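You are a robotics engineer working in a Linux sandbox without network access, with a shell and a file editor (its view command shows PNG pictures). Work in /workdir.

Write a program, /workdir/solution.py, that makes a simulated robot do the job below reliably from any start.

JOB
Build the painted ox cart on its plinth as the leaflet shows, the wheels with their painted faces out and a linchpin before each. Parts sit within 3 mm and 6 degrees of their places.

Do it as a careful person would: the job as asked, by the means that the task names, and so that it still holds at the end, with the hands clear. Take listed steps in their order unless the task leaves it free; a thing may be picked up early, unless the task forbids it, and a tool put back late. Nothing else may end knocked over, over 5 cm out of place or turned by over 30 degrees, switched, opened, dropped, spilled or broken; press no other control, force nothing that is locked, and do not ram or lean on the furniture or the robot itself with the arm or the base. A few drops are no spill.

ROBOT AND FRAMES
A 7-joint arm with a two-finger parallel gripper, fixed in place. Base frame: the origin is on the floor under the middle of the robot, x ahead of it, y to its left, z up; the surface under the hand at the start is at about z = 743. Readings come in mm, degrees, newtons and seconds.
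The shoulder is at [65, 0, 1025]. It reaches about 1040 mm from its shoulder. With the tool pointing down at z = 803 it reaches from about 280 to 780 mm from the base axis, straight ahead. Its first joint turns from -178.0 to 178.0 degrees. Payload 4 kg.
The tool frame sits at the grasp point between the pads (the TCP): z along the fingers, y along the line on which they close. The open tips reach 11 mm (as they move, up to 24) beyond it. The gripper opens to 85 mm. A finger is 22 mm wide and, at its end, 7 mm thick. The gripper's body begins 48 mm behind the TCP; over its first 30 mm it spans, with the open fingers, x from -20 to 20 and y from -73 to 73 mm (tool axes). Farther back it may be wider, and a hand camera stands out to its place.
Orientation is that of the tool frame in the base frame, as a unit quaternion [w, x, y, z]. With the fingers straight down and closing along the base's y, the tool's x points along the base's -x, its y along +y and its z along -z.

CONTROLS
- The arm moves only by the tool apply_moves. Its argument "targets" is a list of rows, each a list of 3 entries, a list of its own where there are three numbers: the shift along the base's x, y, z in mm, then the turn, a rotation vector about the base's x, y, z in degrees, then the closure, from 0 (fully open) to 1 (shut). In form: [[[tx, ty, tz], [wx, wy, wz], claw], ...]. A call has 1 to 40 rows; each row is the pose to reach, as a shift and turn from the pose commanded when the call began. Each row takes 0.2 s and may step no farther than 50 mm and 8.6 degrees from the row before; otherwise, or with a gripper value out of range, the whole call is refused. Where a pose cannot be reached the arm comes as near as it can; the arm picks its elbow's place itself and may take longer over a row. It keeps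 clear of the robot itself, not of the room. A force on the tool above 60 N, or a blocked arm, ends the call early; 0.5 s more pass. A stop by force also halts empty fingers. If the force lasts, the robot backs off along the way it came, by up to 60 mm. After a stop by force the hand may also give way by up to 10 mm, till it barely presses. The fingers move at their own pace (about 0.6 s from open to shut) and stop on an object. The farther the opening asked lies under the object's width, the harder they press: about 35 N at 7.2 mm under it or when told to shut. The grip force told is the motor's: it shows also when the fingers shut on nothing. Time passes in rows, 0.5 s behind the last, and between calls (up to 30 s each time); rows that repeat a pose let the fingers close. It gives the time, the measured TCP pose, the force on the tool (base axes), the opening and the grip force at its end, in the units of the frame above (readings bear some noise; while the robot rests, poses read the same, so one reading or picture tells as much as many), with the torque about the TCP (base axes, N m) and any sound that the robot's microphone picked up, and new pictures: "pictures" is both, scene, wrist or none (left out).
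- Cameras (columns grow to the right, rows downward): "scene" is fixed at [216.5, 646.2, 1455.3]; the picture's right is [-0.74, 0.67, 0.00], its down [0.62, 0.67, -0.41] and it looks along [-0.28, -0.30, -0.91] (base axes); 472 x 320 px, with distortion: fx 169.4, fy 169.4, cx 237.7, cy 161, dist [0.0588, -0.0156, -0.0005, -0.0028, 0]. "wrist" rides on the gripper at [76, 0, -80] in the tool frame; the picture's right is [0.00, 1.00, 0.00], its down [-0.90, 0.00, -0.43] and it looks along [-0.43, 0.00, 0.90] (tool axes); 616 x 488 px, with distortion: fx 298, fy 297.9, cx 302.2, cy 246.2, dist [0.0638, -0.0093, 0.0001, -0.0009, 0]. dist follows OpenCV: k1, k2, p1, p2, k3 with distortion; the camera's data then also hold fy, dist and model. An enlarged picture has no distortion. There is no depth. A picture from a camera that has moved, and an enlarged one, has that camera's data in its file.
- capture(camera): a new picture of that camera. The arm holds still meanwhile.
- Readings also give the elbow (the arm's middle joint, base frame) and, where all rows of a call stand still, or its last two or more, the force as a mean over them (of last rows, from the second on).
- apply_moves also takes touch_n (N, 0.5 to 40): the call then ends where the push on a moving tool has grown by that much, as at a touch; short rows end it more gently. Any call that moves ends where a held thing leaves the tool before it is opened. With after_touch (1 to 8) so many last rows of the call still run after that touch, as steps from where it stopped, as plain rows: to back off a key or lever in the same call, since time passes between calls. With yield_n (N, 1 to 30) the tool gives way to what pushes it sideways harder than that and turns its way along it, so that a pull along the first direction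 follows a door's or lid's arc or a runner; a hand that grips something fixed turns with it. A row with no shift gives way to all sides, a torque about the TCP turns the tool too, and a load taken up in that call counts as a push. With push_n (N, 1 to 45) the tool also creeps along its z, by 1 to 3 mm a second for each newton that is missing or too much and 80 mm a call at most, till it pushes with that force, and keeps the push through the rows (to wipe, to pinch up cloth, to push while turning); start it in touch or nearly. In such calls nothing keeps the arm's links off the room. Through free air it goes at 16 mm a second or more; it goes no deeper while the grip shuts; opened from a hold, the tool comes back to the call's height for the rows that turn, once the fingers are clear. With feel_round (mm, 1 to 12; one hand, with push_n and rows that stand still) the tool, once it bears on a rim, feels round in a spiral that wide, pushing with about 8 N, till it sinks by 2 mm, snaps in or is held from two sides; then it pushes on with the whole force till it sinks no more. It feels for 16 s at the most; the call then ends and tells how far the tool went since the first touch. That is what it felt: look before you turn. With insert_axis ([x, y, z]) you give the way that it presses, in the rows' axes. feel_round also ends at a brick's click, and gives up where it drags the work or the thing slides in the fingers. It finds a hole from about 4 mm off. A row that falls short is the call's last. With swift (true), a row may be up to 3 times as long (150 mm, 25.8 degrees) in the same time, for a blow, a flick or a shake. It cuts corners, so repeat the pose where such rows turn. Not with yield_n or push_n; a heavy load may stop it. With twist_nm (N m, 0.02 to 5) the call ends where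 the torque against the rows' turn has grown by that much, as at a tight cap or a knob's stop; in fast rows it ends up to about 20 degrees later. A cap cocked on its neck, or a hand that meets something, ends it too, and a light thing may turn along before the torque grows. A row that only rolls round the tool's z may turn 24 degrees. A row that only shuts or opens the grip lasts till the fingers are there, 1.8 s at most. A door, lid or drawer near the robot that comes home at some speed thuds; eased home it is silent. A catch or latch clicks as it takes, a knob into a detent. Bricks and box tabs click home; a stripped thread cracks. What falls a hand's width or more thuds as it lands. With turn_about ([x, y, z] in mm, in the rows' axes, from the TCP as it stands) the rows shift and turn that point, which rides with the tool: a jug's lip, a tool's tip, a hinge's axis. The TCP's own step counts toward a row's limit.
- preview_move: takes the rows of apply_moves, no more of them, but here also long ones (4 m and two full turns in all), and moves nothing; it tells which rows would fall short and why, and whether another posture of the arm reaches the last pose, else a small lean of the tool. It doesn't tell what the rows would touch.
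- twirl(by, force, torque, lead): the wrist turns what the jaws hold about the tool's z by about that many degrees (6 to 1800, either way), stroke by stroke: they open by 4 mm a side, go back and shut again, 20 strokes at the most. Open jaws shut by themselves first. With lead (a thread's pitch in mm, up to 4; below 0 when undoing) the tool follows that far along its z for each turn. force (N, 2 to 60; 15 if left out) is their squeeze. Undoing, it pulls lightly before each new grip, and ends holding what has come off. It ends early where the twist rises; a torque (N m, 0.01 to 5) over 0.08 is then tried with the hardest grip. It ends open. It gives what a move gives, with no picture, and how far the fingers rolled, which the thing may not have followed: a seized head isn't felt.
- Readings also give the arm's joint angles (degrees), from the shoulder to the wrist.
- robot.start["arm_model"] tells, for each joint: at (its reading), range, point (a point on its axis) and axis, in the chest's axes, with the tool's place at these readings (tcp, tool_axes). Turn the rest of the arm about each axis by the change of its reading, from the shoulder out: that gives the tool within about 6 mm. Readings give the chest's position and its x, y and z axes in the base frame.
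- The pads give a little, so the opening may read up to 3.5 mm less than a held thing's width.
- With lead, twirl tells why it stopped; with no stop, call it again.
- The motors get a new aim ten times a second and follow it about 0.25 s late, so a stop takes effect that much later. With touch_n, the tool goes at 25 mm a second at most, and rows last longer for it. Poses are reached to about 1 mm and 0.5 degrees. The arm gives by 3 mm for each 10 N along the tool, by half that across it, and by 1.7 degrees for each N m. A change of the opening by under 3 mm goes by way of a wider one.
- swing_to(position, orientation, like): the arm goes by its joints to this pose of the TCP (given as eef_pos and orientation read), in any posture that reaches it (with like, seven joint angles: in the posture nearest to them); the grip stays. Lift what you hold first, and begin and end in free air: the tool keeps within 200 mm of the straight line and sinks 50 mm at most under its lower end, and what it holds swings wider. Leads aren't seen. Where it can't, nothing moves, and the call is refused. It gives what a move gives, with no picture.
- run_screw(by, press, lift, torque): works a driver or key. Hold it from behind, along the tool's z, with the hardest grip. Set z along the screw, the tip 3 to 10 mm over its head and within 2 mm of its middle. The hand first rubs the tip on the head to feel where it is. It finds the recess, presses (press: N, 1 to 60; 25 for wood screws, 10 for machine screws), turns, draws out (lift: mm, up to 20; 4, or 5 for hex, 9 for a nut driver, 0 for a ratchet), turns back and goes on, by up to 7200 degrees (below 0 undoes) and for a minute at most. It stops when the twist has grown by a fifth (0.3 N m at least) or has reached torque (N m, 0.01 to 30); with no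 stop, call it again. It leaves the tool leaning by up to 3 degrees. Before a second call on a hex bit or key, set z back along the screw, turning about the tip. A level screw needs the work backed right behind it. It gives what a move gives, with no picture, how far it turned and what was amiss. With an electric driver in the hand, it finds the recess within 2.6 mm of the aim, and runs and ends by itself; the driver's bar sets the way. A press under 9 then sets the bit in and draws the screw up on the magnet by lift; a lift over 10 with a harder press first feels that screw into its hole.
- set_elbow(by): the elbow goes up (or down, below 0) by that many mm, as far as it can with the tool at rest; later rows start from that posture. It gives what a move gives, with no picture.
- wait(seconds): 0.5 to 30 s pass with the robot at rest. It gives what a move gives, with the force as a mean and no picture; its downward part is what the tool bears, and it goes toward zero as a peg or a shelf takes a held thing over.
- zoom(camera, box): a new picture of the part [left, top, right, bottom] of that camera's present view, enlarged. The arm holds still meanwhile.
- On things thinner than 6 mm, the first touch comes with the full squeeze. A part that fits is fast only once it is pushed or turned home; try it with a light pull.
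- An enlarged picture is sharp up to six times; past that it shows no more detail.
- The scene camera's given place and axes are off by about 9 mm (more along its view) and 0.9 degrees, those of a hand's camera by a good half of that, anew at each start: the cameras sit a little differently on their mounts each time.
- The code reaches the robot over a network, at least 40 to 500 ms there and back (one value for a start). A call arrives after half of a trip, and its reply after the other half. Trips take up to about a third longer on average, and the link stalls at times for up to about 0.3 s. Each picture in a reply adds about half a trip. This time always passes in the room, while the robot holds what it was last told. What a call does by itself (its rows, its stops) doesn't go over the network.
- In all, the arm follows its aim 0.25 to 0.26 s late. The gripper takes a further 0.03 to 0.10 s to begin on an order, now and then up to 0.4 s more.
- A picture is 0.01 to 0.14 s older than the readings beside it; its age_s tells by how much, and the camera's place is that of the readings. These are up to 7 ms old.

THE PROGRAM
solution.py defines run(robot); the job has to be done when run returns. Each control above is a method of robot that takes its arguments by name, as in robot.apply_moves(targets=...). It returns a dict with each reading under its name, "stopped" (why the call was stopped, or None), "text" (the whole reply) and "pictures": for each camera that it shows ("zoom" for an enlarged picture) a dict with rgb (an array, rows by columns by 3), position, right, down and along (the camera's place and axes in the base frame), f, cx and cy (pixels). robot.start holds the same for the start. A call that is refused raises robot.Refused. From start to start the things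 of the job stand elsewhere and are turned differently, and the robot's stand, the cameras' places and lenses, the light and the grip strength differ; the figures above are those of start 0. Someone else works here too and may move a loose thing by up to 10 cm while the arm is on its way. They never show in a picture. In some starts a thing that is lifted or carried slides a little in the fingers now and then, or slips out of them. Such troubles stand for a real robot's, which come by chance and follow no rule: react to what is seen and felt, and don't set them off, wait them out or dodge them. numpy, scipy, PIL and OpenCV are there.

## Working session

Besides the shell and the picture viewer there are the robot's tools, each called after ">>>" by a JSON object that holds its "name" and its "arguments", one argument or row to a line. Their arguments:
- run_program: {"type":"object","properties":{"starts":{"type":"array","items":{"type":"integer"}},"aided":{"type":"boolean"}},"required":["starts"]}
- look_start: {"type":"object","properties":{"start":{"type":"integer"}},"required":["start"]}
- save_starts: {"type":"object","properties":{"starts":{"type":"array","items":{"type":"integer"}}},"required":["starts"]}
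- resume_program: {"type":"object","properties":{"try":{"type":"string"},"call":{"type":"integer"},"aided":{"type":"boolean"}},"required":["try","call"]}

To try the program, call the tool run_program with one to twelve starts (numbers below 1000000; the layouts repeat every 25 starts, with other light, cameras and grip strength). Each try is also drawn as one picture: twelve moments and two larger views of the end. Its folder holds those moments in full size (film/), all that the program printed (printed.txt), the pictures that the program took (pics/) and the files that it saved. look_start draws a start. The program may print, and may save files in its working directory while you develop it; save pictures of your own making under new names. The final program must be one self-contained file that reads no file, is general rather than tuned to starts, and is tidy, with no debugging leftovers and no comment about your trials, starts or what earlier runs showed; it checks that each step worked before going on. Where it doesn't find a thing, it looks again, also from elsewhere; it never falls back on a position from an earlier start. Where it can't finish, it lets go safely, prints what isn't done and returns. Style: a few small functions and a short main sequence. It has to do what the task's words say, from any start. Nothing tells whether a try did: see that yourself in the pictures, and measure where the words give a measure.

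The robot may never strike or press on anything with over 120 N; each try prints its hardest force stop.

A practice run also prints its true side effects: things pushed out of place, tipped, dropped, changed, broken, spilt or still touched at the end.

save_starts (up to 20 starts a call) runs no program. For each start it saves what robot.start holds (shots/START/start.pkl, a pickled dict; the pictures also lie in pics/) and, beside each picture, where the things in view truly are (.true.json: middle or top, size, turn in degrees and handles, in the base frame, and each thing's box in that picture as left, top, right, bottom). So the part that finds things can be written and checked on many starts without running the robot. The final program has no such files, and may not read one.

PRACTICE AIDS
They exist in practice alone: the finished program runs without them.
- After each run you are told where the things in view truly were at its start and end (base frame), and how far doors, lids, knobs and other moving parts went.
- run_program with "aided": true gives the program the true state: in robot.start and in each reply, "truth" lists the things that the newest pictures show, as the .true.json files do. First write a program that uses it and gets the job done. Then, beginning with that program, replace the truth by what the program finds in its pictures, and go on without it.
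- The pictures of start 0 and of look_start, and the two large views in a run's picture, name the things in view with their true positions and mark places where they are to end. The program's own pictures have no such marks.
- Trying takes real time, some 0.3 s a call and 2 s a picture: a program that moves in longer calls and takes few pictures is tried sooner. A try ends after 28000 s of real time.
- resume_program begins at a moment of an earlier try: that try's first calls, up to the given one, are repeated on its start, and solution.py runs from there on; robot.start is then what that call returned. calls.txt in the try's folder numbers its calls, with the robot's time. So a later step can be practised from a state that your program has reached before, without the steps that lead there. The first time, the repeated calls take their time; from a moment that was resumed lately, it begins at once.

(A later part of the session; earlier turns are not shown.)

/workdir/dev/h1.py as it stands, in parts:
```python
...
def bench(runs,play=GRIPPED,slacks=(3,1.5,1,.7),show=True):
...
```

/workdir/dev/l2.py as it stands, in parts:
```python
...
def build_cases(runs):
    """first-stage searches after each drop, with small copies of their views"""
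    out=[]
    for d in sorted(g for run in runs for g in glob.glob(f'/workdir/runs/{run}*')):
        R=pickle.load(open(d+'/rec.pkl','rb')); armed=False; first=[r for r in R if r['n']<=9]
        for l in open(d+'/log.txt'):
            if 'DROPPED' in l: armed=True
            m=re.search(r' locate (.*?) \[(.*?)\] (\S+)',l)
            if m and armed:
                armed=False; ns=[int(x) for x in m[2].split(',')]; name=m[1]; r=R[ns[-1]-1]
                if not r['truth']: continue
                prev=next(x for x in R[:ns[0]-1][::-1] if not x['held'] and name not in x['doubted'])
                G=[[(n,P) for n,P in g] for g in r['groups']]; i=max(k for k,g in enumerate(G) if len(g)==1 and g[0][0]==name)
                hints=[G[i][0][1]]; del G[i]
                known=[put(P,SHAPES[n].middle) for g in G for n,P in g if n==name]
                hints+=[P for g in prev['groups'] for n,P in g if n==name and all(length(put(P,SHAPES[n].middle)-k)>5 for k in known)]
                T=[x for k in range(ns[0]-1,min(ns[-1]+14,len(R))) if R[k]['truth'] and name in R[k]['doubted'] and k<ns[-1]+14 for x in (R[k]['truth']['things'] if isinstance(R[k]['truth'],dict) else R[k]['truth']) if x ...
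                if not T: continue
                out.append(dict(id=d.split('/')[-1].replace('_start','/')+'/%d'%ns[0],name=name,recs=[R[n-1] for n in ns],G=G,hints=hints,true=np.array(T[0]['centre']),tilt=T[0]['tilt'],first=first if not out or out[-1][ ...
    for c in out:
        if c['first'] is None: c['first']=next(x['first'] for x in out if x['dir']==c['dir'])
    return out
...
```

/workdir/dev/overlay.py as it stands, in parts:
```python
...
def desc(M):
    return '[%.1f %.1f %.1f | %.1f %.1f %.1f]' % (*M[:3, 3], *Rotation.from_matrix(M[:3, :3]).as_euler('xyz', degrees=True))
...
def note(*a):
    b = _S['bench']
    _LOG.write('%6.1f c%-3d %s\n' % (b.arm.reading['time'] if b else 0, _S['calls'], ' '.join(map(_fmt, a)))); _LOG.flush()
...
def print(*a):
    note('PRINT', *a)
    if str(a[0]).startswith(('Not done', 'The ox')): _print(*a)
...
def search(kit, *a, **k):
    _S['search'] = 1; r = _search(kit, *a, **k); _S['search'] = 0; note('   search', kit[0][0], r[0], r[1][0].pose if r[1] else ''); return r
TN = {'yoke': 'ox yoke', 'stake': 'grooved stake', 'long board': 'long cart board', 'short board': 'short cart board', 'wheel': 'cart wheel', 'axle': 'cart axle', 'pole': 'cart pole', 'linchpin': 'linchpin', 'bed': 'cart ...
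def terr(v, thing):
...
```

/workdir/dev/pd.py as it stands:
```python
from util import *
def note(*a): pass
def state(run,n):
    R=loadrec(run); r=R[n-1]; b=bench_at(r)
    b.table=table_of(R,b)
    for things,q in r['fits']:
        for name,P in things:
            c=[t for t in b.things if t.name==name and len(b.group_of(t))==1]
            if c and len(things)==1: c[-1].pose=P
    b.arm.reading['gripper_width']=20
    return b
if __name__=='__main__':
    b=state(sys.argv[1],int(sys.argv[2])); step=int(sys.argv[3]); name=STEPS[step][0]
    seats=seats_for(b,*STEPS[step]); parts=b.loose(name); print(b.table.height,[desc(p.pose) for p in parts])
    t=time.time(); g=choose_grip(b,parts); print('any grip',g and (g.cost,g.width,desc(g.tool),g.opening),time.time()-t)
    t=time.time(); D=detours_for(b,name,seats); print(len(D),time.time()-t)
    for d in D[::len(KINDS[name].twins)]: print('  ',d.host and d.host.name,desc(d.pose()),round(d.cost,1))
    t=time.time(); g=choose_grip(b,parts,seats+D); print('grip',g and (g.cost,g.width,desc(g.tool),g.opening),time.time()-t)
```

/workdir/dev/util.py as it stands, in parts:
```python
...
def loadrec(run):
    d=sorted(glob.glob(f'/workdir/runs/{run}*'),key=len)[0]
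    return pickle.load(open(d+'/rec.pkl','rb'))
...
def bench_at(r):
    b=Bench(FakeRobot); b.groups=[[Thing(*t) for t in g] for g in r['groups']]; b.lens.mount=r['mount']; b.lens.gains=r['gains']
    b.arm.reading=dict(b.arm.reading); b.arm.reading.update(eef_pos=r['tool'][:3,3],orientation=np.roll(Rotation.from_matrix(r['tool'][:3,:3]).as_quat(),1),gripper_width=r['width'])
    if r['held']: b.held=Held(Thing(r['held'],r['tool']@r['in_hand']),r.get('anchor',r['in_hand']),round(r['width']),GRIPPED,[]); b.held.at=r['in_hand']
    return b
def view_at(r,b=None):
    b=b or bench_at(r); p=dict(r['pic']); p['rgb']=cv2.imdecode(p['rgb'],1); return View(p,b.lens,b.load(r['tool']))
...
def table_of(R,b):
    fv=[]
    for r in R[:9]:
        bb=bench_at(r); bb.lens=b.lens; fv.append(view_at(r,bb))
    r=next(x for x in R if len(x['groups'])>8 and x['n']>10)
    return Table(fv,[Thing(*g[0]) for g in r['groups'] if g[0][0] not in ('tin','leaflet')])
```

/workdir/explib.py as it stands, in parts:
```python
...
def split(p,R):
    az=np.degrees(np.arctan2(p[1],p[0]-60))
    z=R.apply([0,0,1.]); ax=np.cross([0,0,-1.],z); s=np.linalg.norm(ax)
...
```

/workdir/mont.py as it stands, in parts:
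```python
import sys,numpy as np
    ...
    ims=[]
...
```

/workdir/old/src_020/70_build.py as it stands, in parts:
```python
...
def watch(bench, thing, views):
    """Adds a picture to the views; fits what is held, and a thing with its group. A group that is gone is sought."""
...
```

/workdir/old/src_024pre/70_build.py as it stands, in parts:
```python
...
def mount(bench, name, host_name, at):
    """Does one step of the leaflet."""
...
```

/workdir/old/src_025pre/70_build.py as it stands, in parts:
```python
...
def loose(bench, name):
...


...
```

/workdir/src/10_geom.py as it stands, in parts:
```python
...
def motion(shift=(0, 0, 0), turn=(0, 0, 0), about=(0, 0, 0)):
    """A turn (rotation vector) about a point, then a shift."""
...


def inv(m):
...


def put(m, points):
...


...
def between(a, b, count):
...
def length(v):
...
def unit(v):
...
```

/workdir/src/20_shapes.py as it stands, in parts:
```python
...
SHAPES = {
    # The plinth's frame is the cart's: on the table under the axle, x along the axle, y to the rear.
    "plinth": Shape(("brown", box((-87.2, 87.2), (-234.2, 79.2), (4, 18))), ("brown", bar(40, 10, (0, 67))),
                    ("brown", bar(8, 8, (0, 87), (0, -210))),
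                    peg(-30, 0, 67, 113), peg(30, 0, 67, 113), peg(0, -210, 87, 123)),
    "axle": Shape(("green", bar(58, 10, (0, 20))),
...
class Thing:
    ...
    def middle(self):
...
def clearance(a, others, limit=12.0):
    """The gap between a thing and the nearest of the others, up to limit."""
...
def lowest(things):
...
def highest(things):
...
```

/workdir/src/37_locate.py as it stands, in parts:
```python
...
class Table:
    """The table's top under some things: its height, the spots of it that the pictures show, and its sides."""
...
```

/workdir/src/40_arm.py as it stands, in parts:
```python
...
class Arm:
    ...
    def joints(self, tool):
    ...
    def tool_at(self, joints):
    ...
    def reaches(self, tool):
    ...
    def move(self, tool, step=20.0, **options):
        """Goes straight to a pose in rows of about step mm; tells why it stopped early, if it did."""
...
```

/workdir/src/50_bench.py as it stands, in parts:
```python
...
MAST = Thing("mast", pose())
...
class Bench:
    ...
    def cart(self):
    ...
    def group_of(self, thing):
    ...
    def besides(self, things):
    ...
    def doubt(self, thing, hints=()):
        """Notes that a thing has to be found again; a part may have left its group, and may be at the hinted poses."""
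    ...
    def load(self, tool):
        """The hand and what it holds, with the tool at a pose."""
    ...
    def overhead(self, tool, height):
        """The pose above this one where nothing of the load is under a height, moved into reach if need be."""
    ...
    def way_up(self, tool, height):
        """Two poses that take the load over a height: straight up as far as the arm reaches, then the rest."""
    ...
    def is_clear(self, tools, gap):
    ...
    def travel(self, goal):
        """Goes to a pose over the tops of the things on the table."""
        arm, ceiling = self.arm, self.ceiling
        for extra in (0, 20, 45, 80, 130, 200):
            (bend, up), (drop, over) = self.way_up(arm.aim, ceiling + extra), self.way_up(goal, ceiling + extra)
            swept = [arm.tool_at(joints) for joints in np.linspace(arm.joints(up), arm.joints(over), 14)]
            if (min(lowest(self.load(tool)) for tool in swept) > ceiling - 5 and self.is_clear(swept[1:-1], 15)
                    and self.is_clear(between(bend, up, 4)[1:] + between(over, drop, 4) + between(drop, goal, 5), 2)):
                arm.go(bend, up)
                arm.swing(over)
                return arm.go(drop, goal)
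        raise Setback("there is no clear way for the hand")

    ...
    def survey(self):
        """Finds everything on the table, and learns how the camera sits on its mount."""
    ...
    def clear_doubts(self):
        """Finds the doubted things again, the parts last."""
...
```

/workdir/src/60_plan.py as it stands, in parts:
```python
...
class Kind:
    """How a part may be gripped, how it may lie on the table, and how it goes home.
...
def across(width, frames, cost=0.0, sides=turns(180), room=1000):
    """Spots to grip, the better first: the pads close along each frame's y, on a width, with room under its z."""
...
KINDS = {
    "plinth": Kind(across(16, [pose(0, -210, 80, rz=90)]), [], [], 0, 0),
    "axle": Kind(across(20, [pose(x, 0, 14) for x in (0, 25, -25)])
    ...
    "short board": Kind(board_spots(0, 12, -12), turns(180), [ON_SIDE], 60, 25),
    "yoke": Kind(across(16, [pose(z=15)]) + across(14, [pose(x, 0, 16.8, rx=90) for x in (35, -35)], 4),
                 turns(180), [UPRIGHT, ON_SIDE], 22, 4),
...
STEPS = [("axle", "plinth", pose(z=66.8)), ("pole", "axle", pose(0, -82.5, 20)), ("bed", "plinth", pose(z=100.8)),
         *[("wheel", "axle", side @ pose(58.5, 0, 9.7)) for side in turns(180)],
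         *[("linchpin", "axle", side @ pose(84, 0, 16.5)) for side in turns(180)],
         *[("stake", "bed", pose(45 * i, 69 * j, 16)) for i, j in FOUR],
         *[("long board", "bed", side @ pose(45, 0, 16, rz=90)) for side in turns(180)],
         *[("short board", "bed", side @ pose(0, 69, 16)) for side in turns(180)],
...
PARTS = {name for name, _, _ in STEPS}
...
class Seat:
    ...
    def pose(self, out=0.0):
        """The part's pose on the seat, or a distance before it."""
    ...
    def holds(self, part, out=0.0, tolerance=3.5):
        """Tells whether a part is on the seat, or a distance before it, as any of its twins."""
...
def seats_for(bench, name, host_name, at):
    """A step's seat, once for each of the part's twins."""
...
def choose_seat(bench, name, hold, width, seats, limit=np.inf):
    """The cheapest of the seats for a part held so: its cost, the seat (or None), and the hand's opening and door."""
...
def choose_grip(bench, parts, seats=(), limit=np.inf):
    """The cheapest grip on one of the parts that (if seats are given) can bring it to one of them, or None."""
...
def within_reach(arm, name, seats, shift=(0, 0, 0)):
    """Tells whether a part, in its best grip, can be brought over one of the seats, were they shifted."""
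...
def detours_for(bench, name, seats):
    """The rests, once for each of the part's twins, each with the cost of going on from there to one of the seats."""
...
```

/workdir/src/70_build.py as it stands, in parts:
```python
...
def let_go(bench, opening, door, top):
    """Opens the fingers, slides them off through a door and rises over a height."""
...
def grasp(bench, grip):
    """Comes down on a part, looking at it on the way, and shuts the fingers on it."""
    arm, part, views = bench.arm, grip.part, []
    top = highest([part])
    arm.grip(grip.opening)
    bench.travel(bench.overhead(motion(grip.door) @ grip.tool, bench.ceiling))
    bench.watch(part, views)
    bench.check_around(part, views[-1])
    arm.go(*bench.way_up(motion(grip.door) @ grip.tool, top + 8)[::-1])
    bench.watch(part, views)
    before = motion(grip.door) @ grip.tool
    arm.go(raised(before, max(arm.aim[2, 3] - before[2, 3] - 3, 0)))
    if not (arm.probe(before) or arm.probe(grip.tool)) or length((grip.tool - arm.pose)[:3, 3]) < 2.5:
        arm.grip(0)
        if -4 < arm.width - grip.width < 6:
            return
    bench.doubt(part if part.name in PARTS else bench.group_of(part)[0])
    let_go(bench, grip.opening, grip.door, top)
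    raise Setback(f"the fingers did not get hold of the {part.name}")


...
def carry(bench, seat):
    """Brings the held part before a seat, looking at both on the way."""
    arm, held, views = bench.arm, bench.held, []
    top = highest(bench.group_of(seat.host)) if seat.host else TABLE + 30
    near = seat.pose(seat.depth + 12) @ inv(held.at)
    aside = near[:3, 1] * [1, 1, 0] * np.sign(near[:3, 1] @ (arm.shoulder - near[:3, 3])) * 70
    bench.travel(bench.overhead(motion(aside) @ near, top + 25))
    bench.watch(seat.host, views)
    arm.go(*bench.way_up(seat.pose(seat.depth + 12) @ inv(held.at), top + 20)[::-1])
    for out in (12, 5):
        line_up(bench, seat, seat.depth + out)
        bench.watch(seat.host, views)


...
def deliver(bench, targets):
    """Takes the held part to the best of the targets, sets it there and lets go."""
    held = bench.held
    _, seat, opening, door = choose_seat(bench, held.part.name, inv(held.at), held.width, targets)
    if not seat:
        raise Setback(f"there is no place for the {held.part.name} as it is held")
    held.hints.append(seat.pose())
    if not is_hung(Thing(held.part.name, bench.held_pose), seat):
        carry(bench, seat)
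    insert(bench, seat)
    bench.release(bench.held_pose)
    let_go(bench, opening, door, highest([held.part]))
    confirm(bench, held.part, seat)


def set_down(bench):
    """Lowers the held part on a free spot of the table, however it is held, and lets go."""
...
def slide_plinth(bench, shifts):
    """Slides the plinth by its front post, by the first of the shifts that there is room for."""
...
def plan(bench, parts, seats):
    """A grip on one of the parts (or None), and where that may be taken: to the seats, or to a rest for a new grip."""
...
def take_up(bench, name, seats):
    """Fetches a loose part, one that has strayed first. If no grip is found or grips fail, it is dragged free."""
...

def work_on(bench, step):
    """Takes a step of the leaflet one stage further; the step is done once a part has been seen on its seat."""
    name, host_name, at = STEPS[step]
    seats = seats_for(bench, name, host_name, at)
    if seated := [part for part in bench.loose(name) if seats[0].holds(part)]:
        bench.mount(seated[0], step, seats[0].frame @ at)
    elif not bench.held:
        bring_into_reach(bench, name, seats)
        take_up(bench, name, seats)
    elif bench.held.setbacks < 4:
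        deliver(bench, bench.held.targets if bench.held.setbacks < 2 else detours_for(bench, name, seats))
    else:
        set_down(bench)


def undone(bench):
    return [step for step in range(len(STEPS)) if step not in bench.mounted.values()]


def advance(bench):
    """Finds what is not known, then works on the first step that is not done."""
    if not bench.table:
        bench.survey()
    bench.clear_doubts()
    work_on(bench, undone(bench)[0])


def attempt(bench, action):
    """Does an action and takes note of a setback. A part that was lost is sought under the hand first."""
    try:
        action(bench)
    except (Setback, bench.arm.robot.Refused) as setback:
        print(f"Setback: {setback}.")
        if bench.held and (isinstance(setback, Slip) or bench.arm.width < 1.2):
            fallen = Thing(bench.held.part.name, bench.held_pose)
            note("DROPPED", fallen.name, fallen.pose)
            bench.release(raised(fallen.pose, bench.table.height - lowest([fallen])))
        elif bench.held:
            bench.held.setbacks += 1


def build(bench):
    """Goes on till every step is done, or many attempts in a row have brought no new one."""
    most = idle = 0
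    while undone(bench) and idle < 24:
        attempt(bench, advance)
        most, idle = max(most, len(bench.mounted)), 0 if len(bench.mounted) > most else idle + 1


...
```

```bash
cd /workdir; for s in 104 111; do f=$(ls -d runs/025*start$s)/log.txt; grep -n "no clear way" $f | head -5; done; f=$(ls -d runs/025*start111)/log.txt; n=$(grep -n "Setback: there is no clear way" $f | head -1 | cut -d: -f1); sed -n "$((n-30)),$((n+25))p" $f | cut -c1-220
```

```text
2476:5197.4 c1860 PRINT Setback: there is no clear way for the hand.
2477:5197.4 c1860 PRINT Setback: there is no clear way for the hand.
1663:2386.8 c1057 PRINT Setback: there is no clear way for the hand.
1664:2386.8 c1057 PRINT Setback: there is no clear way for the hand.
2314.6 c1037    . apply (1, [0.0, 0.0, 12.3], 0.0)  [722.8 23.8 892.0 | -180.0 9.9 -44.6] e [-1.2 -0.5 -0. ] w84.7 F [0.2, -0.9, 0.0] 
2316.7 c1038    . apply (7, [-50.0, -1.8, 120.0], 0.0)  [673.5 22.1 1011.6 | -180.0 9.9 -44.7] e [-0.5 -0.4 -0.4] w84.7 F [-0.4, 0.8, -0.3] 
2320.8 c1039    . swing   [702.4 65.6 1011.2 | 179.8 -4.9 25.3] e [0.3 0.3 0. ] w84.7 F [0.1, 0.8, 0.2] 
2322.9 c1040    . apply (7, [-0.0, 0.0, -123.0], 0.0)  [701.4 66.0 887.5 | 179.8 -4.9 25.3] e [-0.7  0.7 -0.7] w84.7 F [-0.2, 0.1, 0.4] 
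2322.9 c1041   look 247 
2325.3 c1042    . apply (7, [0.0, 0.0, 123.0], 0.0)  [701.4 64.4 1011.2 | 179.8 -4.9 25.3] e [-0.7 -0.9  0. ] w84.7 F [0.5, 0.1, -0.9] 
2329.3 c1043    . swing   [684.5 108.5 1011.5 | -179.9 10.1 95.4] e [ 0.2  0.3 -0.5] w84.7 F [0.4, -1.0, -0.3] 
2331.6 c1044    . apply (7, [-0.0, 0.0, -132.3], 0.0)  [685.4 107.7 879.1 | -179.9 10.0 95.3] e [ 1.1 -0.5 -0.6] w84.7 F [0.2, 0.2, 0.4] 
2331.6 c1045   look 248 
2331.6 c1045 locate yoke [245, 246, 247, 248] 0.98 [696.1 49.1 751.8 | -90.0 -0.0 36.7] T? t8
2331.6 c1045 plan yoke 22.02 [649.8 35.4 769.6 | -180.0 50.0 -143.3] lean 50.00 14 30 [0.0 0.0 0.0 | 0.0 0.0 -0.0] 32
2363.3 c1046    . apply (2, [0.0, 0.0, 0.0], 0.65)  [685.3 107.8 879.4 | -179.9 10.0 95.3] e [ 1.  -0.4 -0.3] w29.5 F [0.5, 0.0, 0.3] 
2365.5 c1047    . apply (7, [0.0, 0.0, 139.9], 0.65)  [683.4 107.8 1020.5 | 179.9 9.8 95.3] e [-0.9 -0.4  0.8] w29.5 F [0.2, 0.7, 0.2] 
2370.3 c1048    . swing   [655.3 145.2 1003.7 | -151.4 -4.0 -7.6] e [ 0.   0.  -0.1] w29.5 F [-0.7, 0.4, -0.6] 
2375.2 c1049    . swing   [649.8 35.4 1018.5 | 180.0 50.1 -143.5] e [ 0.  -0.   0.3] w29.5 F [-0.5, 0.0, 0.2] 
2376.5 c1050    . apply (3, [0.0, 0.0, -45.0], 0.65)  [648.3 36.0 972.5 | -180.0 50.1 -143.3] e [-1.5  0.6 -0.7] w29.5 F [-1.2, -0.9, -0.5] 
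2376.5 c1051   look 249 
2376.5 c1051      fit [249] yoke 1 q 0.75 n 49 [ 0.94 -0.51  0.    0.    0.    0.18]
2376.5 c1051      fit [249] yoke 1 q 0.75 n 49 [ 0.92 -0.54  0.    0.    0.    0.2 ]
2376.5 c1051      fit [249] wheel rest 1 q 0.00 n 0 [0. 0. 0. 0. 0. 0.]
2376.5 c1051      fit [249] wheel rest 1 q 0.00 n 0 [0. 0. 0. 0. 0. 0.]
2379.4 c1052    . apply (9, [1.0, -0.6, -178.6], 0.65)  [651.0 33.7 794.1 | 179.9 50.1 -143.2] e [ 0.2 -1.1 -0.5] w29.5 F [-0.6, -0.7, -0.8] 
2379.4 c1053   look 250 
2379.4 c1053      fit [250] yoke 1 q 0.74 n 97 [ 0.62  1.24  0.    0.    0.   -0.24]
2379.4 c1053      fit [250] yoke 1 q 0.71 n 96 [0.31 1.66 0.   0.   0.   0.17]
2379.4 c1053      fit [249, 250] yoke 1 q 0.77 n 144 [-0.12 -0.24  0.    0.    0.   -0.14]
2380.7 c1054    . apply (1, [0.3, 1.3, 0.0], 0.65)  [651.1 35.2 794.6 | -179.9 50.0 -143.2] e [-0.  -0.9  0. ] w29.5 F [-0.2, 0.6, 0.7] 
2383.2 c1055    . apply (9, [0.0, -0.0, -25.0], 0.65) {'touch_n': 4.0} [651.3 36.2 769.2 | 179.9 50.0 -143.3] e [ 0.2  0.1 -0.4] w29.5 F [0.0, 0.2, 0.3] 
2384.5 c1056    . apply (2, [0.0, 0.0, 0.0], 1.0)  [651.2 36.4 769.9 | 179.8 50.3 -143.7] e [0.1 0.3 0.3] w15.0 F [-0.9, 0.8, 1.4] 
2386.8 c1057    . apply (8, [-0.0, 0.0, 28.0], 1.0)  [651.3 36.0 797.7 | 179.8 50.0 -143.7] e [ 0.2 -0.1  0.1] w14.6 F [0.3, 0.0, -0.3] 
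2386.8 c1057 PRINT Setback: there is no clear way for the hand.
2386.8 c1057 PRINT Setback: there is no clear way for the hand.
2402.8 c1058    . apply (19, [0.0, 0.0, 378.1], 1.0)  [650.9 37.3 1175.8 | 179.9 50.0 -143.5] e [-0.2  1.2  0.1] w14.6 F [0.2, 0.5, -0.4] 
2410.0 c1059    . swing   [597.5 51.3 1081.6 | -179.5 -18.2 0.0] e [ 0.1  0.  -0. ] w14.6 F [0.3, -0.5, 0.5] 
2416.9 c1060    . swing   [652.0 45.9 1175.9 | 179.8 49.8 134.9] e [-0.   0.2  0.2] w14.6 F [-0.5, 0.4, 0.6] 
2421.2 c1061    . apply (18, [-0.0, -0.0, -351.1], 1.0)  [652.9 44.9 825.7 | 180.0 49.8 135.0] e [ 0.9 -0.8  1.1] w14.6 F [-0.3, 0.6, 0.2] 
2421.2 c1062   look 251 
2421.2 c1062   held 251 yoke [-0.4  0.3 -0.2  0.   1.8  0.6] T?
2423.3 c1063    . apply (4, [48.6, 49.7, -5.7], 1.0)  [700.4 95.0 818.5 | -179.7 51.8 136.1] e [-0.2 -0.3 -0.4] w14.6 F [1.2, -0.4, -0.1] 
2426.6 c1064    . apply (13, [-0.2, -0.1, -37.7], 1.0) {'touch_n': 5} [699.7 95.4 781.5 | -179.8 51.7 136.0] e [-0.7  0.1  0.3] w14.6 F [-0.8, 0.3, -0.6] 
2426.6 c1065   look 252 
2426.6 c1065   held 252 yoke [-0.6  0.5 -0.3 -0.1  1.9  0.9] T?
2428.5 c1066    . apply (3, [0.0, 0.1, -6.9], 1.0) {'touch_n': 5} [700.1 94.9 774.7 | -179.8 51.7 136.0] e [-0.3 -0.4  0.4] w14.6 F [0.1, -0.6, 0.0] 
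2428.5 c1067   look 253 
2428.5 c1067   held 253 yoke [-0.3  0.2 -0.2 -0.1  1.4  0.4] T?
2430.1 c1068    . apply (1, [0.0, -0.1, -2.2], 1.0) {'touch_n': 5} [699.8 94.6 771.9 | -179.7 51.8 136.1] e [-0.7 -0.7 -0.2] w14.6 F [0.4, 0.4, -0.5] 
2431.7 c1069    . apply (10, [0.0, 0.0, -11.8], 1.0) {'touch_n': 3} [700.0 95.0 770.0 | -179.8 51.7 136.0] e [-0.5 -0.3  9.7] w14.6 F [0.7, 0.0, 0.6] stopped in row 5: the force on the tool changed by as much as was aske
2431.7 c1069 gap 0.89 0.89 [-0.2 -0.9 -0.5 | 0.0 -0.4 -0.4] [-0.3   0.22 -0.16 -0.14  1.38  0.42] True
2432.9 c1070    . apply (2, [0.0, 0.0, 0.0], 0.65)  [700.0 95.0 769.9 | -179.8 51.7 136.0] e [-0.5 -0.3 -0.1] w30.6 F [-0.9, -0.5, 0.3] 
2435.0 c1071    . apply (7, [0.0, 0.0, 25.0], 0.65) {'touch_n': 8} [700.2 94.8 795.4 | -179.9 51.8 136.0] e [-0.3 -0.5  0.4] w30.6 F [0.1, 0.0, 0.3] 
2436.1 c1072    . apply (1, [0.0, 0.0, 19.3], 0.65)  [700.8 95.2 815.2 | 179.9 51.7 135.4] e [ 0.3 -0.1  0.9] w30.6 F [1.5, 0.8, 0.1] 
2436.1 c1073   look 254 
2439.3 c1074    . apply (11, [0.0, 0.0, 208.5], 0.65)  [701.0 94.9 1022.8 | 179.9 51.7 135.4] e [ 0.5 -0.4  0. ] w30.6 F [-0.4, -0.1, -0.5] 
2440.8 c1075    . apply (2, [0.0, 0.0, 0.0], 0.0)  [701.1 95.0 1022.5 | -179.8 51.7 135.6] e [ 0.6 -0.3 -0.3] w85.0 F [-0.4, 1.1, 1.0] 
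2442.1 c1076    . apply (3, [0.0, 0.0, 43.2], 0.0)  [699.8 94.7 1065.3 | 179.9 51.7 135.4] e [-0.7 -0.6 -0.7] w85.0 F [-0.1, -0.4, -0.5] 
2445.9 c1077    . swing   [692.4 72.2 1054.9 | 179.8 0.2 55.0] e [-0.  -0.1 -0.4] w85.0 F [0.1, 1.1, 0.1] 
```

```bash
cd /workdir/dev; cat > q1.py <<'E'
from pd import *
R=loadrec('025_start111'); r=R[250]; b=bench_at(r); b.table=table_of(R,b); b.arm.aim=b.arm.pose
seats=seats_for(b,*STEPS[-1]); h=b.held
c,seat,op,door=choose_seat(b,'yoke',inv(h.at),14,seats); print(c,op,door,desc(seat.pose()@inv(h.at)))
arm=b.arm; arm.aim=pose(651.3,36,797.7,179.8,50,-143.7)
top=highest(b.cart); near=seat.pose(seat.depth+12)@inv(h.at)
aside=near[:3,1]*[1,1,0]*np.sign(near[:3,1]@(arm.shoulder-near[:3,3]))*70
goal=b.overhead(motion(aside)@near,top+25); print('goal',desc(goal),arm.reaches(goal),arm.joints(goal),b.ceiling, arm.joints(near))
ceiling=b.ceiling
for extra in (0,20,45,80,130,200):
    (bend,up),(drop,over)=b.way_up(arm.aim,ceiling+extra),b.way_up(goal,ceiling+extra)
    swept=[arm.tool_at(j) for j in np.linspace(arm.joints(up),arm.joints(over),14)]
    print(extra,min(lowest(b.load(t)) for t in swept)-ceiling,b.is_clear(swept[1:-1],15),b.is_clear(between(bend,up,4)[1:],2),b.is_clear(between(over,drop,4),2),b.is_clear(between(drop,goal,5),2),arm.joints(up).round(),arm.joints(over).round(),arm.reaches(over))
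E
OMP_NUM_THREADS=1 python q1.py
```

```text
13.56 30 [-29.74   3.9    0.  ]   396.8   413.3  855.4 |   90.0   -0.0   82.5
goal   396.8   413.3 1017.8 |   90.0   -0.0   82.5 True [ 86.21  49.     0.   105.17  86.68  91.61 -64.22] 949.6225352226863 [ 86.21  65.99   0.   101.12  86.41  90.82 -77.13]
0 -211.46925259726527 False True True True [-15.  27.   0. 108. -79.  37. -65.] [ 86.  49.   0. 105.  87.  92. -64.] True
20 -203.8016456984276 False True True True [-15.  25.   0. 107. -75.  38. -70.] [ 86.  47.   0. 105.  87.  92. -62.] True
45 -190.52838216306168 False True True True [-15.  23.   0. 104. -70.  39. -77.] [ 86.  44.   0. 105.  87.  92. -59.] True
80 -168.43461233495123 False True True True [-15.  20.   0. 101. -64.  42. -85.] [ 86.  40.   0. 104.  87.  92. -54.] True
130 -130.28970535170868 False True True True [-15.  17.   0.  96. -56.  46. -96.] [ 86.  35.   0. 102.  87.  93. -47.] True
200 -66.21422606918816 True True True True [ -15.   15.    0.   86.  -48.   54. -109.] [ 86.  28.   0.  97.  88.  93. -36.] True
```

```bash
cd /workdir; python - <<'E'
import re
def sub(f,a,b,n=1):
    s=open(f).read(); assert s.count(a)>=1,(f,a); open(f,'w').write(s.replace(a,b) if n==0 else s.replace(a,b,n))
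sub('src/50_bench.py','for extra in (0, 20, 45, 80, 130, 200):','for extra in (0, 20, 45, 80, 130, 200, 290, 400):')
sub('src/60_plan.py','''Kind(across(16, [pose(0, -210, 80, rz=90)]), [], [], 0, 0)''','''Kind(across(16, [pose(0, -210, 80, rz=90)]) + across(20, [pose(z=60)]), [], [], 0, 0)''')
sub('src/60_plan.py','''Kind(across(16, [pose(z=15)]) + across(14, [pose(x, 0, 16.8, rx=90) for x in (35, -35)], 4),''','''Kind(across(16, [pose(z=17)], room=11) + across(14, [pose(x, 0, 16.8, rx=90) for x in (35, -35)], 4),''')
sub('src/70_build.py','''    bench.doubt(part if part.name in PARTS else bench.group_of(part)[0])
''','''    bench.doubt(bench.cart[0] if part in bench.cart else part)
''')
sub('src/70_build.py','''    bench.travel(bench.overhead(motion(aside) @ near, top + 25))
''','''    stands = [bench.overhead(motion(aside * share) @ near, top + 25) for share in (1, -1, 0)]
    bench.travel(next((stand for stand in stands if bench.is_clear([stand], 10)), stands[-1]))
''')
sub('src/70_build.py','''    _, seat, opening, door = choose_seat(bench, held.part.name, inv(held.at), held.width, targets)
    if not seat:
''','''    choices = (choose_seat(bench, held.part.name, inv(at), held.width, targets) for at in (held.at, held.anchor))
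    _, seat, opening, door = next((choice for choice in choices if choice[1]), [None] * 4)
    if not seat:
''')
E
sed -n '/def slide_plinth/,/^def plan/p' src/70_build.py; grep -n "slide\|bring_into\|PRINT" runs/025_start105/log.txt | tail -8 | cut -c1-200
```

```text
def slide_plinth(bench, shifts):
    """Slides the plinth by its front post, by the first of the shifts that there is room for."""
    arm, cart = bench.arm, bench.cart
    others = [MAST, *bench.besides(cart)]
    free = (shift for shift in shifts
            if all(clearance(Thing(thing.name, motion(shift * share) @ thing.pose), others) > 3
                   for thing in cart for share in (0.3, 0.65, 1)))
    shift, grip = next(free, None), choose_grip(bench, cart[:1])
    if shift is None or grip is None:
        return
    grasp(bench, grip)
    gripped_at = arm.pose
    arm.move(motion(shift + 3 * unit(shift)) @ arm.aim, step=4)
    shift = (arm.pose - gripped_at)[:3, 3] * [1, 1, 0]
    for thing in cart:
        thing.pose = motion(shift) @ thing.pose
    bench.drawn += shift
    arm.move(arm.pose)
    let_go(bench, grip.opening, grip.door, highest(cart))
    bench.watch(cart[0], [])


def bring_into_reach(bench, name, seats):
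    """Draws the plinth nearer if a seat is too far out; before the last step, it goes back to near its old place."""
    arm, drawn = bench.arm, bench.drawn
    if name == STEPS[-1][0] and length(drawn) > 35:
        slide_plinth(bench, [-drawn * share for share in (1, 1 - 30 / length(drawn))])
    if not within_reach(arm, name, seats):
        inward = unit((arm.shoulder - seats[0].pose()[:3, 3]) * [1, 1, 0])
        shifts = (put(pose(rz=turn), size * inward) for size in range(10, 200, 10) for turn in (0, 20, -20, 40, -40))
        slide_plinth(bench, (shift for shift in shifts if within_reach(arm, name, seats, shift - 6 * inward)))


def plan(bench, parts, seats):
2178:3394.4 c1416 PRINT Setback: the short board does not go home.
2179:3394.4 c1416 PRINT Looking for the plinth.
2322:3638.3 c1474 PRINT Setback: the short board does not go home.
2323:3638.3 c1474 PRINT Looking for the plinth.
2375:3731.1 c1510 PRINT Looking for the short board.
2492:3926.8 c1585 PRINT Setback: forced.
2494:3926.8 c1585 PRINT Looking for the yoke.
2861:4604.2 c1850 PRINT The ox cart is built.
```

```bash
cd /workdir; python - <<'E'
s=open('src/70_build.py').read()
a=s.index('def slide_plinth'); b=s.index('def plan(')
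s=s[:a]+'''def slide_plinth(bench, shifts):
    """Slides the plinth by a post, the axle or the pole, by the first of the shifts that there is room for."""
    arm, cart = bench.arm, bench.cart
    others, grip = [MAST, *bench.besides(cart)], choose_grip(bench, cart[:3])
    free = (shift for shift in shifts if arm.reaches(motion(shift + grip.door) @ grip.tool)
            and all(clearance(Thing(thing.name, motion(shift * share) @ thing.pose), others) > 3
                    for thing in cart for share in (0.3, 0.65, 1)))
    if not grip or (shift := next(free, None)) is None:
        return
    note("slide", grip.part.name, grip.tool, shift, bench.drawn)
    grasp(bench, grip)
    gripped_at = arm.pose
    arm.move(motion(shift + 3 * unit(shift)) @ arm.aim, step=4)
    shift = (arm.pose - gripped_at)[:3, 3] * [1, 1, 0]
    for thing in cart:
        thing.pose = motion(shift) @ thing.pose
    bench.drawn += shift
    arm.move(arm.pose)
    let_go(bench, grip.opening, grip.door, highest(cart))
    bench.watch(cart[0], [])


def bring_into_reach(bench, name, seats):
    """Draws the plinth nearer if a seat is too far out."""
    if not within_reach(bench.arm, name, seats):
        inward = unit((bench.arm.shoulder - seats[0].pose()[:3, 3]) * [1, 1, 0])
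        shifts = (put(pose(rz=turn), size * inward) for size in range(10, 200, 10) for turn in (0, 20, -20, 40, -40))
        slide_plinth(bench, (shift for shift in shifts if within_reach(bench.arm, name, seats, shift - 6 * inward)))


def put_back(bench):
    """Slides a plinth that was drawn into reach back to near its old place."""
    if length(bench.drawn) > 30:
        bench.clear_doubts()
        slide_plinth(bench, [-bench.drawn * share for share in np.arange(1, 0, -0.1)])


'''+s[b:]
a=s.index('def work_on'); b=s.index('def attempt(')
s=s[:a]+'''def work_on(bench, step):
    """Takes a step of the leaflet one stage further."""
    name, seats = STEPS[step][0], seats_for(bench, *STEPS[step])
    if not bench.held:
        bring_into_reach(bench, name, seats)
        take_up(bench, name, seats)
    elif bench.held.setbacks < 4:
        deliver(bench, bench.held.targets if bench.held.setbacks < 2 else detours_for(bench, name, seats))
    else:
        set_down(bench)


def undone(bench):
    return [step for step in range(len(STEPS)) if step not in bench.mounted.values()]


def advance(bench):
    """Finds what is not known, then works on the next step; of like ones, the farthest comes first.

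    A step is done once a part has been seen on its seat.
    """
    if not bench.table:
        bench.survey()
    bench.clear_doubts()
    name = STEPS[undone(bench)[0]][0]
    seats = {step: seats_for(bench, *STEPS[step])[0] for step in undone(bench) if STEPS[step][0] == name}
    for step, part in itertools.product(seats, bench.loose(name)):
        if seats[step].holds(part):
            return bench.mount(part, step, seats[step].frame @ seats[step].at)
    work_on(bench, max(seats, key=lambda step: length(seats[step].pose()[:3, 3] - bench.arm.shoulder)))


'''+s[b:]
s=s.replace('''        build(bench)
    attempt(bench, retire)
''','''        build(bench)
    for action in (put_back, put_back, retire):
        attempt(bench, action)
''')
open('src/70_build.py','w').write(s)
E
cd dev; export OMP_NUM_THREADS=1; time python l2.py make 025; time python l2.py board
```

```text
81
100/223 long  t0 q0.17 e439; 100/275 long  t0 q0.27 e449; 100/325 short t0 q0.21 e235; 102/167 long  t0 q0.54 e7; 102/236 short t90 q0.11 e46; 103/267 short t0 q0.66 e265; 103/357 short t0 q0.91 e381; 104/327 short t7 q0.65 e143; 105/175 long  t0 q0.15 e128; 105/299 short t0 q0.52 e3; 105/325 short t6 q0.60 e3; 106/202 long  t0 q0.36 e4; 108/223 long  t0 q0.63 e327; 108/433 short t0 q0.57 e368; 110/206 long  t0 q0.17 e5; 111/128 long  t7 q0.45 e9; 111/200 short t1 q0.49 e8;
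ok 26/39 mean q 0.84 time 7.9
real	0m3.332s
user	0m1.892s
sys	0m0.699s

real	2m43.738s
user	5m13.693s
sys	0m4.243s
```

```bash
cd /workdir/dev; cat drops.py | head -30; python drops.py 025 'long board' 'short board' 2>&1 | cut -c1-260 | head -70
```

```text
import sys,re,glob
# the sequence of events per part name in each start, in short
want=sys.argv[2:]
for d in sorted(glob.glob(f'/workdir/runs/{sys.argv[1]}*'),key=lambda d:int(d.split('start')[1])):
    out={}; name=None; last=None
    for l in open(d+'/log.txt'):
        t=None
        if m:=re.search(r' plan (.*?) (\d+)\.\d+ \[.*lean (\d+)\.\d+ (\d+) \d+ \[.*\] (\d+)',l): name=m[1]; t=f'P{m[2]}/l{m[3]}/w{m[4]}'+('d' if int(m[5]) else '')
        elif 'DROPPED' in l: t='DROP'
        elif m:=re.search(r' locate (.*?) \[(\d+).*?\] (\S+) \[(\S+) (\S+) (\S+) \|.*?\] (Terr \[(.*?)\] tilt (\d+))?',l):
            name=m[1]; e=max(abs(float(x)) for x in m[8].split()) if m[8] else -1
            t=f'L{m[2]}:{m[3]}'+(f't{m[9]}' if e<6 else 'X')
        elif m:=re.search(r' confirm (\S+) ',l): t=f'C{m[1]}'
        elif m:=re.search(r' gap (\S+) (\S+) ',l): t='g%d'%float(m[2])
        elif m:=re.search(r'Setback: (.*)\.',l):
            t=None if 'forced' in l or 'slipped' in l else '!'+' '.join(w for w in m[1].split() if w not in('the','there','is','that','long','short','board','to','its'))[:22]
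        elif m:=re.search(r' (drag|SKIP) ',l): t=m[1].upper()
        if t and name:
            o=out.setdefault(name,[])
            o.append(t)
    for n,o in out.items():
        if (not want or n in want) and any(t[0] in 'DL!' for t in o): print(d.split('start')[1],n+':',' '.join(o))
100 long board: P0/l10/w5 DROP L223:0.47t0 L227:0.44t0 L223:0.44t0 L236:0.43t0 L223:0.41t0 L244:0.42t0 !was not found L248:0.49t0 L252:0.43t0 L248:0.44t0 L261:0.40t0 L248:0.42t0 L269:0.42t0 !was not found SKIP P2/l20/w5 DROP L275:0.40t0 L279:0.35t0 L275:0.17X 
100 short board: P0/l0/w5 g-1 C0.80 P0/l0/w5 DROP L325:0.40t0 L329:0.33t0 L325:0.28t0 L325:0.32t0 L342:0.34t0 !was not found L346:0.40t0 L350:0.35t0 L346:0.28t0 L346:0.32t0 L363:0.34t0 !was not found SKIP
101 short board: P0/l0/w5 DROP L149:0.81t0 L153:0.67t0 P0/l0/w5 g0 C0.74
102 long board: P0/l0/w5 DROP L167:0.48t0 L171:0.67t0 P0/l0/w5 g13 C0.58 L183:0.88t2 L187:0.87t2 P45/l2/w5d !not where it was L192:0.87t2 L196:0.89t2 P45/l2/w5d g0 C0.77 P0/l0/w5 DROP L213:0.78t0 L217:0.87t0
102 short board: P0/l0/w5 DROP L226:0.96t0 L230:0.80t0 P0/l0/w5 DROP L236:0.84t90 L240:0.89t90 P25/l30/w61d DROP L247:0.09X L247:0.89t90 L256:0.76t90 P25/l30/w61d g-1 C0.88 P7/l50/w5 g0 C0.60
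103 long board: P1/l20/w5 DROP L144:0.85t0 L148:0.70t0 P0/l0/w5 g0 C0.86 P3/l20/w5 DROP L163:0.95t62 L167:0.96t62 DRAG L171:0.93t62 L175:0.95t62 DRAG L179:0.93t62 L183:0.95t62 DRAG L187:0.90t62 L191:0.96t62 DRAG L195:0.90t62 L199:0.96t62 DRAG L203:0.91t62 L207
103 short board: P46/l20/w5d DROP L267:0.65X L271:0.71X DRAG L274:0.73X L278:0.66X DRAG L281:0.73X L285:0.70X DRAG L288:0.72X L292:0.67X DRAG L294:0.73X L298:0.65X DRAG L300:0.71X L304:0.63X DRAG L306:0.68X L310:0.70X DRAG L313:0.67X L317:0.72X DRAG L320:0.69X
104 long board: P3/l10/w5 g0 C0.74 P16/l12/w5d DROP L171:0.85t90 L175:0.83t90 !no grip on L179:0.77t90 L183:0.86t90 !no grip on L187:0.84t90 L191:0.87t90 !no grip on L195:0.84X L199:0.86t90 !no grip on L203:0.80X L207:0.87t90 !no grip on L211:0.80X L215:0.88t9
104 short board: P0/l0/w5 g0 C0.79 P0/l0/w5 !not where it was L285:0.66X L289:0.72X DRAG L293:0.86X L297:0.76X DRAG L301:0.99X L305:0.78X DRAG L309:1.00X L313:0.77X DRAG L317:0.75X L321:0.68X P24/l32/w61d DROP L327:0.65X L331:0.65X DRAG L335:0.67X L339:0.65X P
105 long board: P0/l10/w5 DROP L141:0.90t90 L145:0.94t90 DRAG L147:1.06t90 L151:0.93t90 P24/l30/w61d P24/l30/w61d g0 C0.83 P6/l40/w5 g15 C0.86 P2/l20/w5 DROP L175:0.88t0 L179:0.81t0 P2/l0/w5 !fingers did not get ho L185:0.81t18 L189:0.71t18 P17/l5/w5d !fingers
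105 short board: P0/l0/w5 DROP L299:0.53t0 L303:0.51t0 P0/l0/w5 g-5 C0.48 L315:0.59t0 L319:0.69t0 P0/l0/w5 DROP L325:0.63t6 L329:0.63t6 P0/l0/w5 g62 g64 g46 g52 g50 g52 g53 !does not go home g51 g52 g44 g45 g44 g45 g44 !does not go home g-6 C0.48 L377:0.60t0 L
106 long board: P0/l0/w5 DROP L184:0.82t0 L188:0.89t0 P0/l0/w5 g0 C0.76 P0/l0/w5 DROP L202:0.40t0 L206:0.52t0 P0/l0/w5 g1 C0.70
106 short board: P0/l0/w5 DROP L221:0.91t0 L225:0.78t0 P0/l0/w5 DROP L231:0.87t67 L235:0.88t67 DRAG L237:0.80t67 L241:0.88t67 DRAG L243:0.80t68 L247:0.88t68 DRAG L249:0.83t68 L253:0.87t68 DRAG L255:0.82t70 L259:0.88t70 DRAG L261:1.02t90 L265:0.99t90 DRAG L267:
107 long board: P0/l0/w5 DROP L253:0.17tNone L253:0.10tNone L253:0.10tNone !was not found L266:0.09tNone L266:0.15tNone L266:0.15tNone !was not found SKIP P0/l0/w5 g0 C0.69
107 short board: P0/l0/w5 DROP L292:0.23tNone L292:0.21tNone L292:0.24tNone !was not found L305:0.23tNone L305:0.21tNone L305:0.25tNone !was not found SKIP P0/l0/w5 DROP L323:0.31tNone L327:0.51tNone
108 long board: P0/l10/w5 g0 C0.88 P2/l10/w5 DROP L223:0.39X L223:0.31X L232:0.40t0 L223:0.87t0 L240:0.42t0 !was not found L244:0.45X L248:0.26X L244:0.45t0 L257:0.43t0 L244:0.83t0 L265:0.37t0 !was not found SKIP
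108 short board: P45/l0/w5d g-2 C0.54 P45/l0/w5d !not where it was L279:0.75X L283:0.39X L279:0.58X L290:0.39X L279:0.56X L296:0.42X !was not found L298:0.78X L302:0.40X L298:0.63X L309:0.38X L298:0.54X L315:0.39X !was not found L317:0.67X L321:0.41X L317:0.40
109 long board: P0/l0/w5 DROP L158:0.85t0 L162:0.69t0 P0/l0/w5 DROP L171:0.87t0 L175:0.83t0
109 short board: P0/l0/w5 g-3 C0.88 P0/l0/w5 g0 C0.58 L231:0.70t0 L235:0.64t0
110 long board: P0/l0/w5 DROP L188:0.95t0 L192:0.89t0 P4/l10/w5 g0 C0.68 P0/l10/w5 DROP L206:0.17t0 L206:0.38t0 L215:0.24t0 L206:0.76t0 L223:0.34t0 !was not found L227:0.16t0 L227:0.36t0 L236:0.22t0 L227:0.69t0 L244:0.16t0 !was not found SKIP
110 short board: P45/l0/w5d DROP L250:0.81t117 L254:0.79t117 P60/l19/w61d !fingers did not get ho L260:0.88t110 L264:0.81t110 DRAG L268:0.93t108 L272:0.82t108 DRAG L276:0.95t90 L280:0.91t90 DRAG L284:1.03t90 L288:0.97t90 P52/l0/w61d P52/l0/w61d !not where it w
111 long board: P0/l0/w5 DROP L128:0.55t7 L132:0.55t7 P0/l0/w5 g0 C0.63 P0/l0/w5 DROP L146:1.03t90 L150:0.98t90 DRAG L154:1.10t90 L158:1.05t90 P52/l10/w61d DROP L164:1.08t90 L168:1.03t90 P51/l0/w61d DROP L174:1.03t90 L178:1.03t90 P27/l30/w61d g-3 C0.79 P6/l50/
111 short board: P0/l0/w5 DROP L200:0.18X L200:0.47t1 L209:0.85t1 P0/l0/w5 g0 C0.75 P0/l0/w5 g0 C0.76
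```

```bash
cd /workdir/dev; python - <<'E'
from util import *
R=loadrec('025_start100'); t=R[222]['truth']; print(type(t)); T=t['things'] if isinstance(t,dict) else t
for x in T:
    if 'board' in x['name']: print(x)
E
```

```text
<class 'list'>
{'name': 'long cart board', 'centre': [409.0, 405.0, 890.0], 'size': [128.0, 5.0, 61.0], 'yaw': 46.0, 'tilt': 0, 'foot_top_z': [860.0, 921.0]}
{'name': 'short cart board', 'centre': [78.0, 641.0, 778.0], 'size': [80.0, 5.0, 61.0], 'yaw': -32.0, 'tilt': 0, 'foot_top_z': [748.0, 809.0]}
{'name': 'long cart board', 'centre': [148.0, 753.0, 778.0], 'size': [128.0, 5.0, 61.0], 'yaw': -32.0, 'tilt': 0, 'foot_top_z': [748.0, 809.0]}
{'name': 'short cart board', 'centre': [101.0, 678.0, 778.0], 'size': [80.0, 5.0, 61.0], 'yaw': -32.0, 'tilt': 0, 'foot_top_z': [748.0, 809.0]}
```

```bash
cd /workdir/dev; cat > l4.py <<'E'
from util import *
import re
from multiprocessing import Pool
TN = {'yoke': 'ox yoke', 'stake': 'grooved stake', 'long board': 'long cart board', 'short board': 'short cart board', 'wheel': 'cart wheel', 'axle': 'cart axle', 'pole': 'cart pole', 'linchpin': 'linchpin', 'bed': 'cart bed'}
CASES='''100/223-226 100/227-230 100/275-278 100/279-282 100/325-328 100/329-332 102/167-170 102/171-174 105/299-302 105/303-306 106/202-205 106/206-209 107/253-256 107/253-261 107/292-295 107/292-300 108/223-226 108/223-231 108/232-235 110/206-209 110/206-214 110/215-218 111/128-131 111/132-135 111/200-203 111/200-208 101/149-152 101/153-156 109/231-234 109/235-238'''.split()
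def case(a):
    s,rg=a.split('/'); n0,n1=map(int,rg.split('-')); R=loadrec(f'025_start{s}')
    L=[m for l in open(f'/workdir/runs/025_start{s}/log.txt') if (m:=re.search(r' locate (.*?) \[(.*?)\] (\S+)',l)) and int(m[2].split(',')[0])==n0]
    m=min(L,key=lambda m:abs(int(m[2].split(',')[-1])-n1)); name=m[1]; ns=[int(x) for x in m[2].split(',')]
    r=R[ns[-1]-1]; G=[[(n,P) for n,P in g] for g in r['groups']]; i=max(k for k,g in enumerate(G) if len(g)==1 and g[0][0]==name)
    last=G[i][0][1]; del G[i]
    prev=next(x for x in R[:ns[0]-1][::-1] if not x['held'] and name not in x['doubted'])
    known=[put(P,SHAPES[n].middle) for g in G for n,P in g if n==name]
    hints=[last]+[P for g in prev['groups'] for n,P in g if n==name and all(length(put(P,SHAPES[n].middle)-k)>5 for k in known)]
    T=[x for k in range(ns[0]-1,min(ns[-1]+10,len(R))) if R[k]['truth'] and name in R[k]['doubted'] for x in R[k]['truth'] if x['name']==TN[name] and all(length(k2-x['centre'])>7 for k2 in known)]
    T=list({tuple(x['centre']):x for x in T}.values())
    return dict(id=a,name=name,recs=[R[n-1] for n in ns],G=G,hints=hints,T=T,first=R[:9],was=m[3])
def setup(c):
    b=bench_at(c['recs'][-1]); b.groups=[[Thing(*t) for t in g] for g in c['G']]; b.held=None
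    V=[]
    for r in c['recs']+c['first']:
        bb=bench_at(r); bb.lens=b.lens; V.append(view_at(r,bb))
    b.table=Table(V[-9:],[g[0] for g in b.groups if 'rack' in g[0].name or g[0].name in('plinth','wheel rest')])
    return b,V[:-9]
def true_pose(c,x):
    return pose(*x['centre'],rz=x['yaw'])@pose(z=-30.6)
if sys.argv[1:2]==['make']:
    C=[case(a) for a in CASES]; pickle.dump(C,open('l4.pkl','wb'))
    for c in C: print(c['id'],c['name'],c['was'],[(x['centre'],x['yaw'],x['tilt']) for x in c['T']],[Thing(c['name'],h).middle.round().tolist() for h in c['hints']])
    sys.exit()
C=pickle.load(open('/workdir/dev/l4.pkl','rb'))
E
OMP_NUM_THREADS=1 python l4.py make
```

```text
100/223-226 long board 0.47 [([409.0, 405.0, 890.0], 46.0, 0)] [[407.0, 404.0, 775.0], [122.0, 717.0, 779.0]]
100/227-230 long board 0.44 [([409.0, 405.0, 890.0], 46.0, 0)] [[408.0, 405.0, 891.0], [122.0, 717.0, 779.0]]
100/275-278 long board 0.40 [([409.0, 405.0, 890.0], 46.0, 0), ([149.0, 752.0, 778.0], -32.0, 0)] [[146.0, 754.0, 774.0], [146.0, 754.0, 779.0]]
100/279-282 long board 0.35 [([409.0, 405.0, 890.0], 46.0, 0), ([149.0, 752.0, 778.0], -32.0, 0)] [[147.0, 753.0, 774.0], [146.0, 754.0, 779.0]]
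100/325-328 short board 0.40 [([327.0, 385.0, 890.0], 137.0, 0)] [[328.0, 386.0, 774.0], [100.0, 679.0, 779.0]]
100/329-332 short board 0.33 [([327.0, 385.0, 890.0], 137.0, 0)] [[326.0, 386.0, 891.0], [100.0, 679.0, 779.0]]
102/167-170 long board 0.48 [([599.0, 283.0, 778.0], -92.0, 0), ([537.0, -102.0, 910.0], 4.0, 2)] [[598.0, 282.0, 775.0], [598.0, 282.0, 780.0]]
102/171-174 long board 0.67 [([599.0, 283.0, 778.0], -92.0, 0), ([537.0, -102.0, 910.0], 4.0, 2)] [[602.0, 280.0, 775.0], [598.0, 282.0, 780.0]]
105/299-302 short board 0.53 [([296.0, 609.0, 778.0], -56.0, 0), ([513.0, 256.0, 890.0], -43.0, 0)] [[295.0, 611.0, 775.0], [295.0, 611.0, 780.0]]
105/303-306 short board 0.51 [([296.0, 609.0, 778.0], -56.0, 0), ([513.0, 256.0, 890.0], -43.0, 0)] [[295.0, 610.0, 775.0], [295.0, 611.0, 780.0]]
106/202-205 long board 0.40 [([591.0, 189.0, 778.0], -83.0, 0), ([520.0, -31.0, 890.0], -1.0, 0)] [[591.0, 185.0, 775.0], [592.0, 186.0, 780.0]]
106/206-209 long board 0.52 [([591.0, 189.0, 778.0], -83.0, 0), ([520.0, -31.0, 890.0], -1.0, 0)] [[590.0, 188.0, 774.0], [592.0, 186.0, 780.0]]
107/253-256 long board 0.17 [] [[500.0, 274.0, 775.0], [319.0, 574.0, 779.0]]
107/253-261 long board 0.10 [] [[500.0, 274.0, 775.0], [319.0, 574.0, 779.0]]
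107/292-295 short board 0.23 [] [[553.0, 335.0, 775.0], [248.0, 524.0, 779.0]]
107/292-300 short board 0.21 [] [[553.0, 335.0, 775.0], [248.0, 524.0, 779.0]]
108/223-226 long board 0.39 [([371.0, 666.0, 791.0], -33.0, 0)] [[369.0, 668.0, 776.0], [374.0, 671.0, 780.0]]
108/223-231 long board 0.31 [([371.0, 666.0, 791.0], -33.0, 0)] [[369.0, 668.0, 776.0], [374.0, 671.0, 780.0]]
108/232-235 long board 0.40 [([371.0, 666.0, 791.0], -33.0, 0)] [[377.0, 669.0, 782.0], [374.0, 671.0, 780.0]]
110/206-209 long board 0.17 [([293.0, 678.0, 778.0], -39.0, 0)] [[292.0, 680.0, 775.0], [291.0, 680.0, 780.0]]
110/206-214 long board 0.38 [([293.0, 678.0, 778.0], -39.0, 0)] [[292.0, 680.0, 775.0], [291.0, 680.0, 780.0]]
110/215-218 long board 0.24 [([293.0, 678.0, 778.0], -39.0, 0)] [[294.0, 678.0, 775.0], [291.0, 680.0, 780.0]]
111/128-131 long board 0.55 [([214.0, 632.0, 778.0], -68.0, 7), ([254.0, 283.0, 890.0], -138.0, 0)] [[212.0, 631.0, 775.0], [212.0, 631.0, 780.0]]
111/132-135 long board 0.55 [([214.0, 632.0, 778.0], -68.0, 7), ([254.0, 283.0, 890.0], -138.0, 0)] [[215.0, 632.0, 775.0], [212.0, 631.0, 780.0]]
111/200-203 short board 0.18 [([125.0, 625.0, 779.0], -68.0, 1)] [[137.0, 600.0, 775.0], [137.0, 601.0, 780.0]]
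111/200-208 short board 0.47 [([125.0, 625.0, 779.0], -68.0, 1), ([235.0, 204.0, 890.0], 133.0, 0)] [[137.0, 600.0, 775.0], [137.0, 601.0, 780.0]]
101/149-152 short board 0.81 [([532.0, 392.0, 890.0], -45.0, 0), ([435.0, 294.0, 890.0], 136.0, 0)] [[533.0, 392.0, 774.0], [304.0, 554.0, 779.0]]
101/153-156 short board 0.67 [([532.0, 392.0, 890.0], -45.0, 0), ([435.0, 294.0, 890.0], 136.0, 0)] [[533.0, 391.0, 891.0], [304.0, 554.0, 779.0]]
109/231-234 short board 0.70 [([502.0, 289.0, 890.0], 134.0, 0)] [[504.0, 289.0, 892.0], [503.0, 289.0, 891.0]]
109/235-238 short board 0.64 [([502.0, 289.0, 890.0], 134.0, 0)] [[503.0, 290.0, 892.0], [503.0, 289.0, 891.0]]
```

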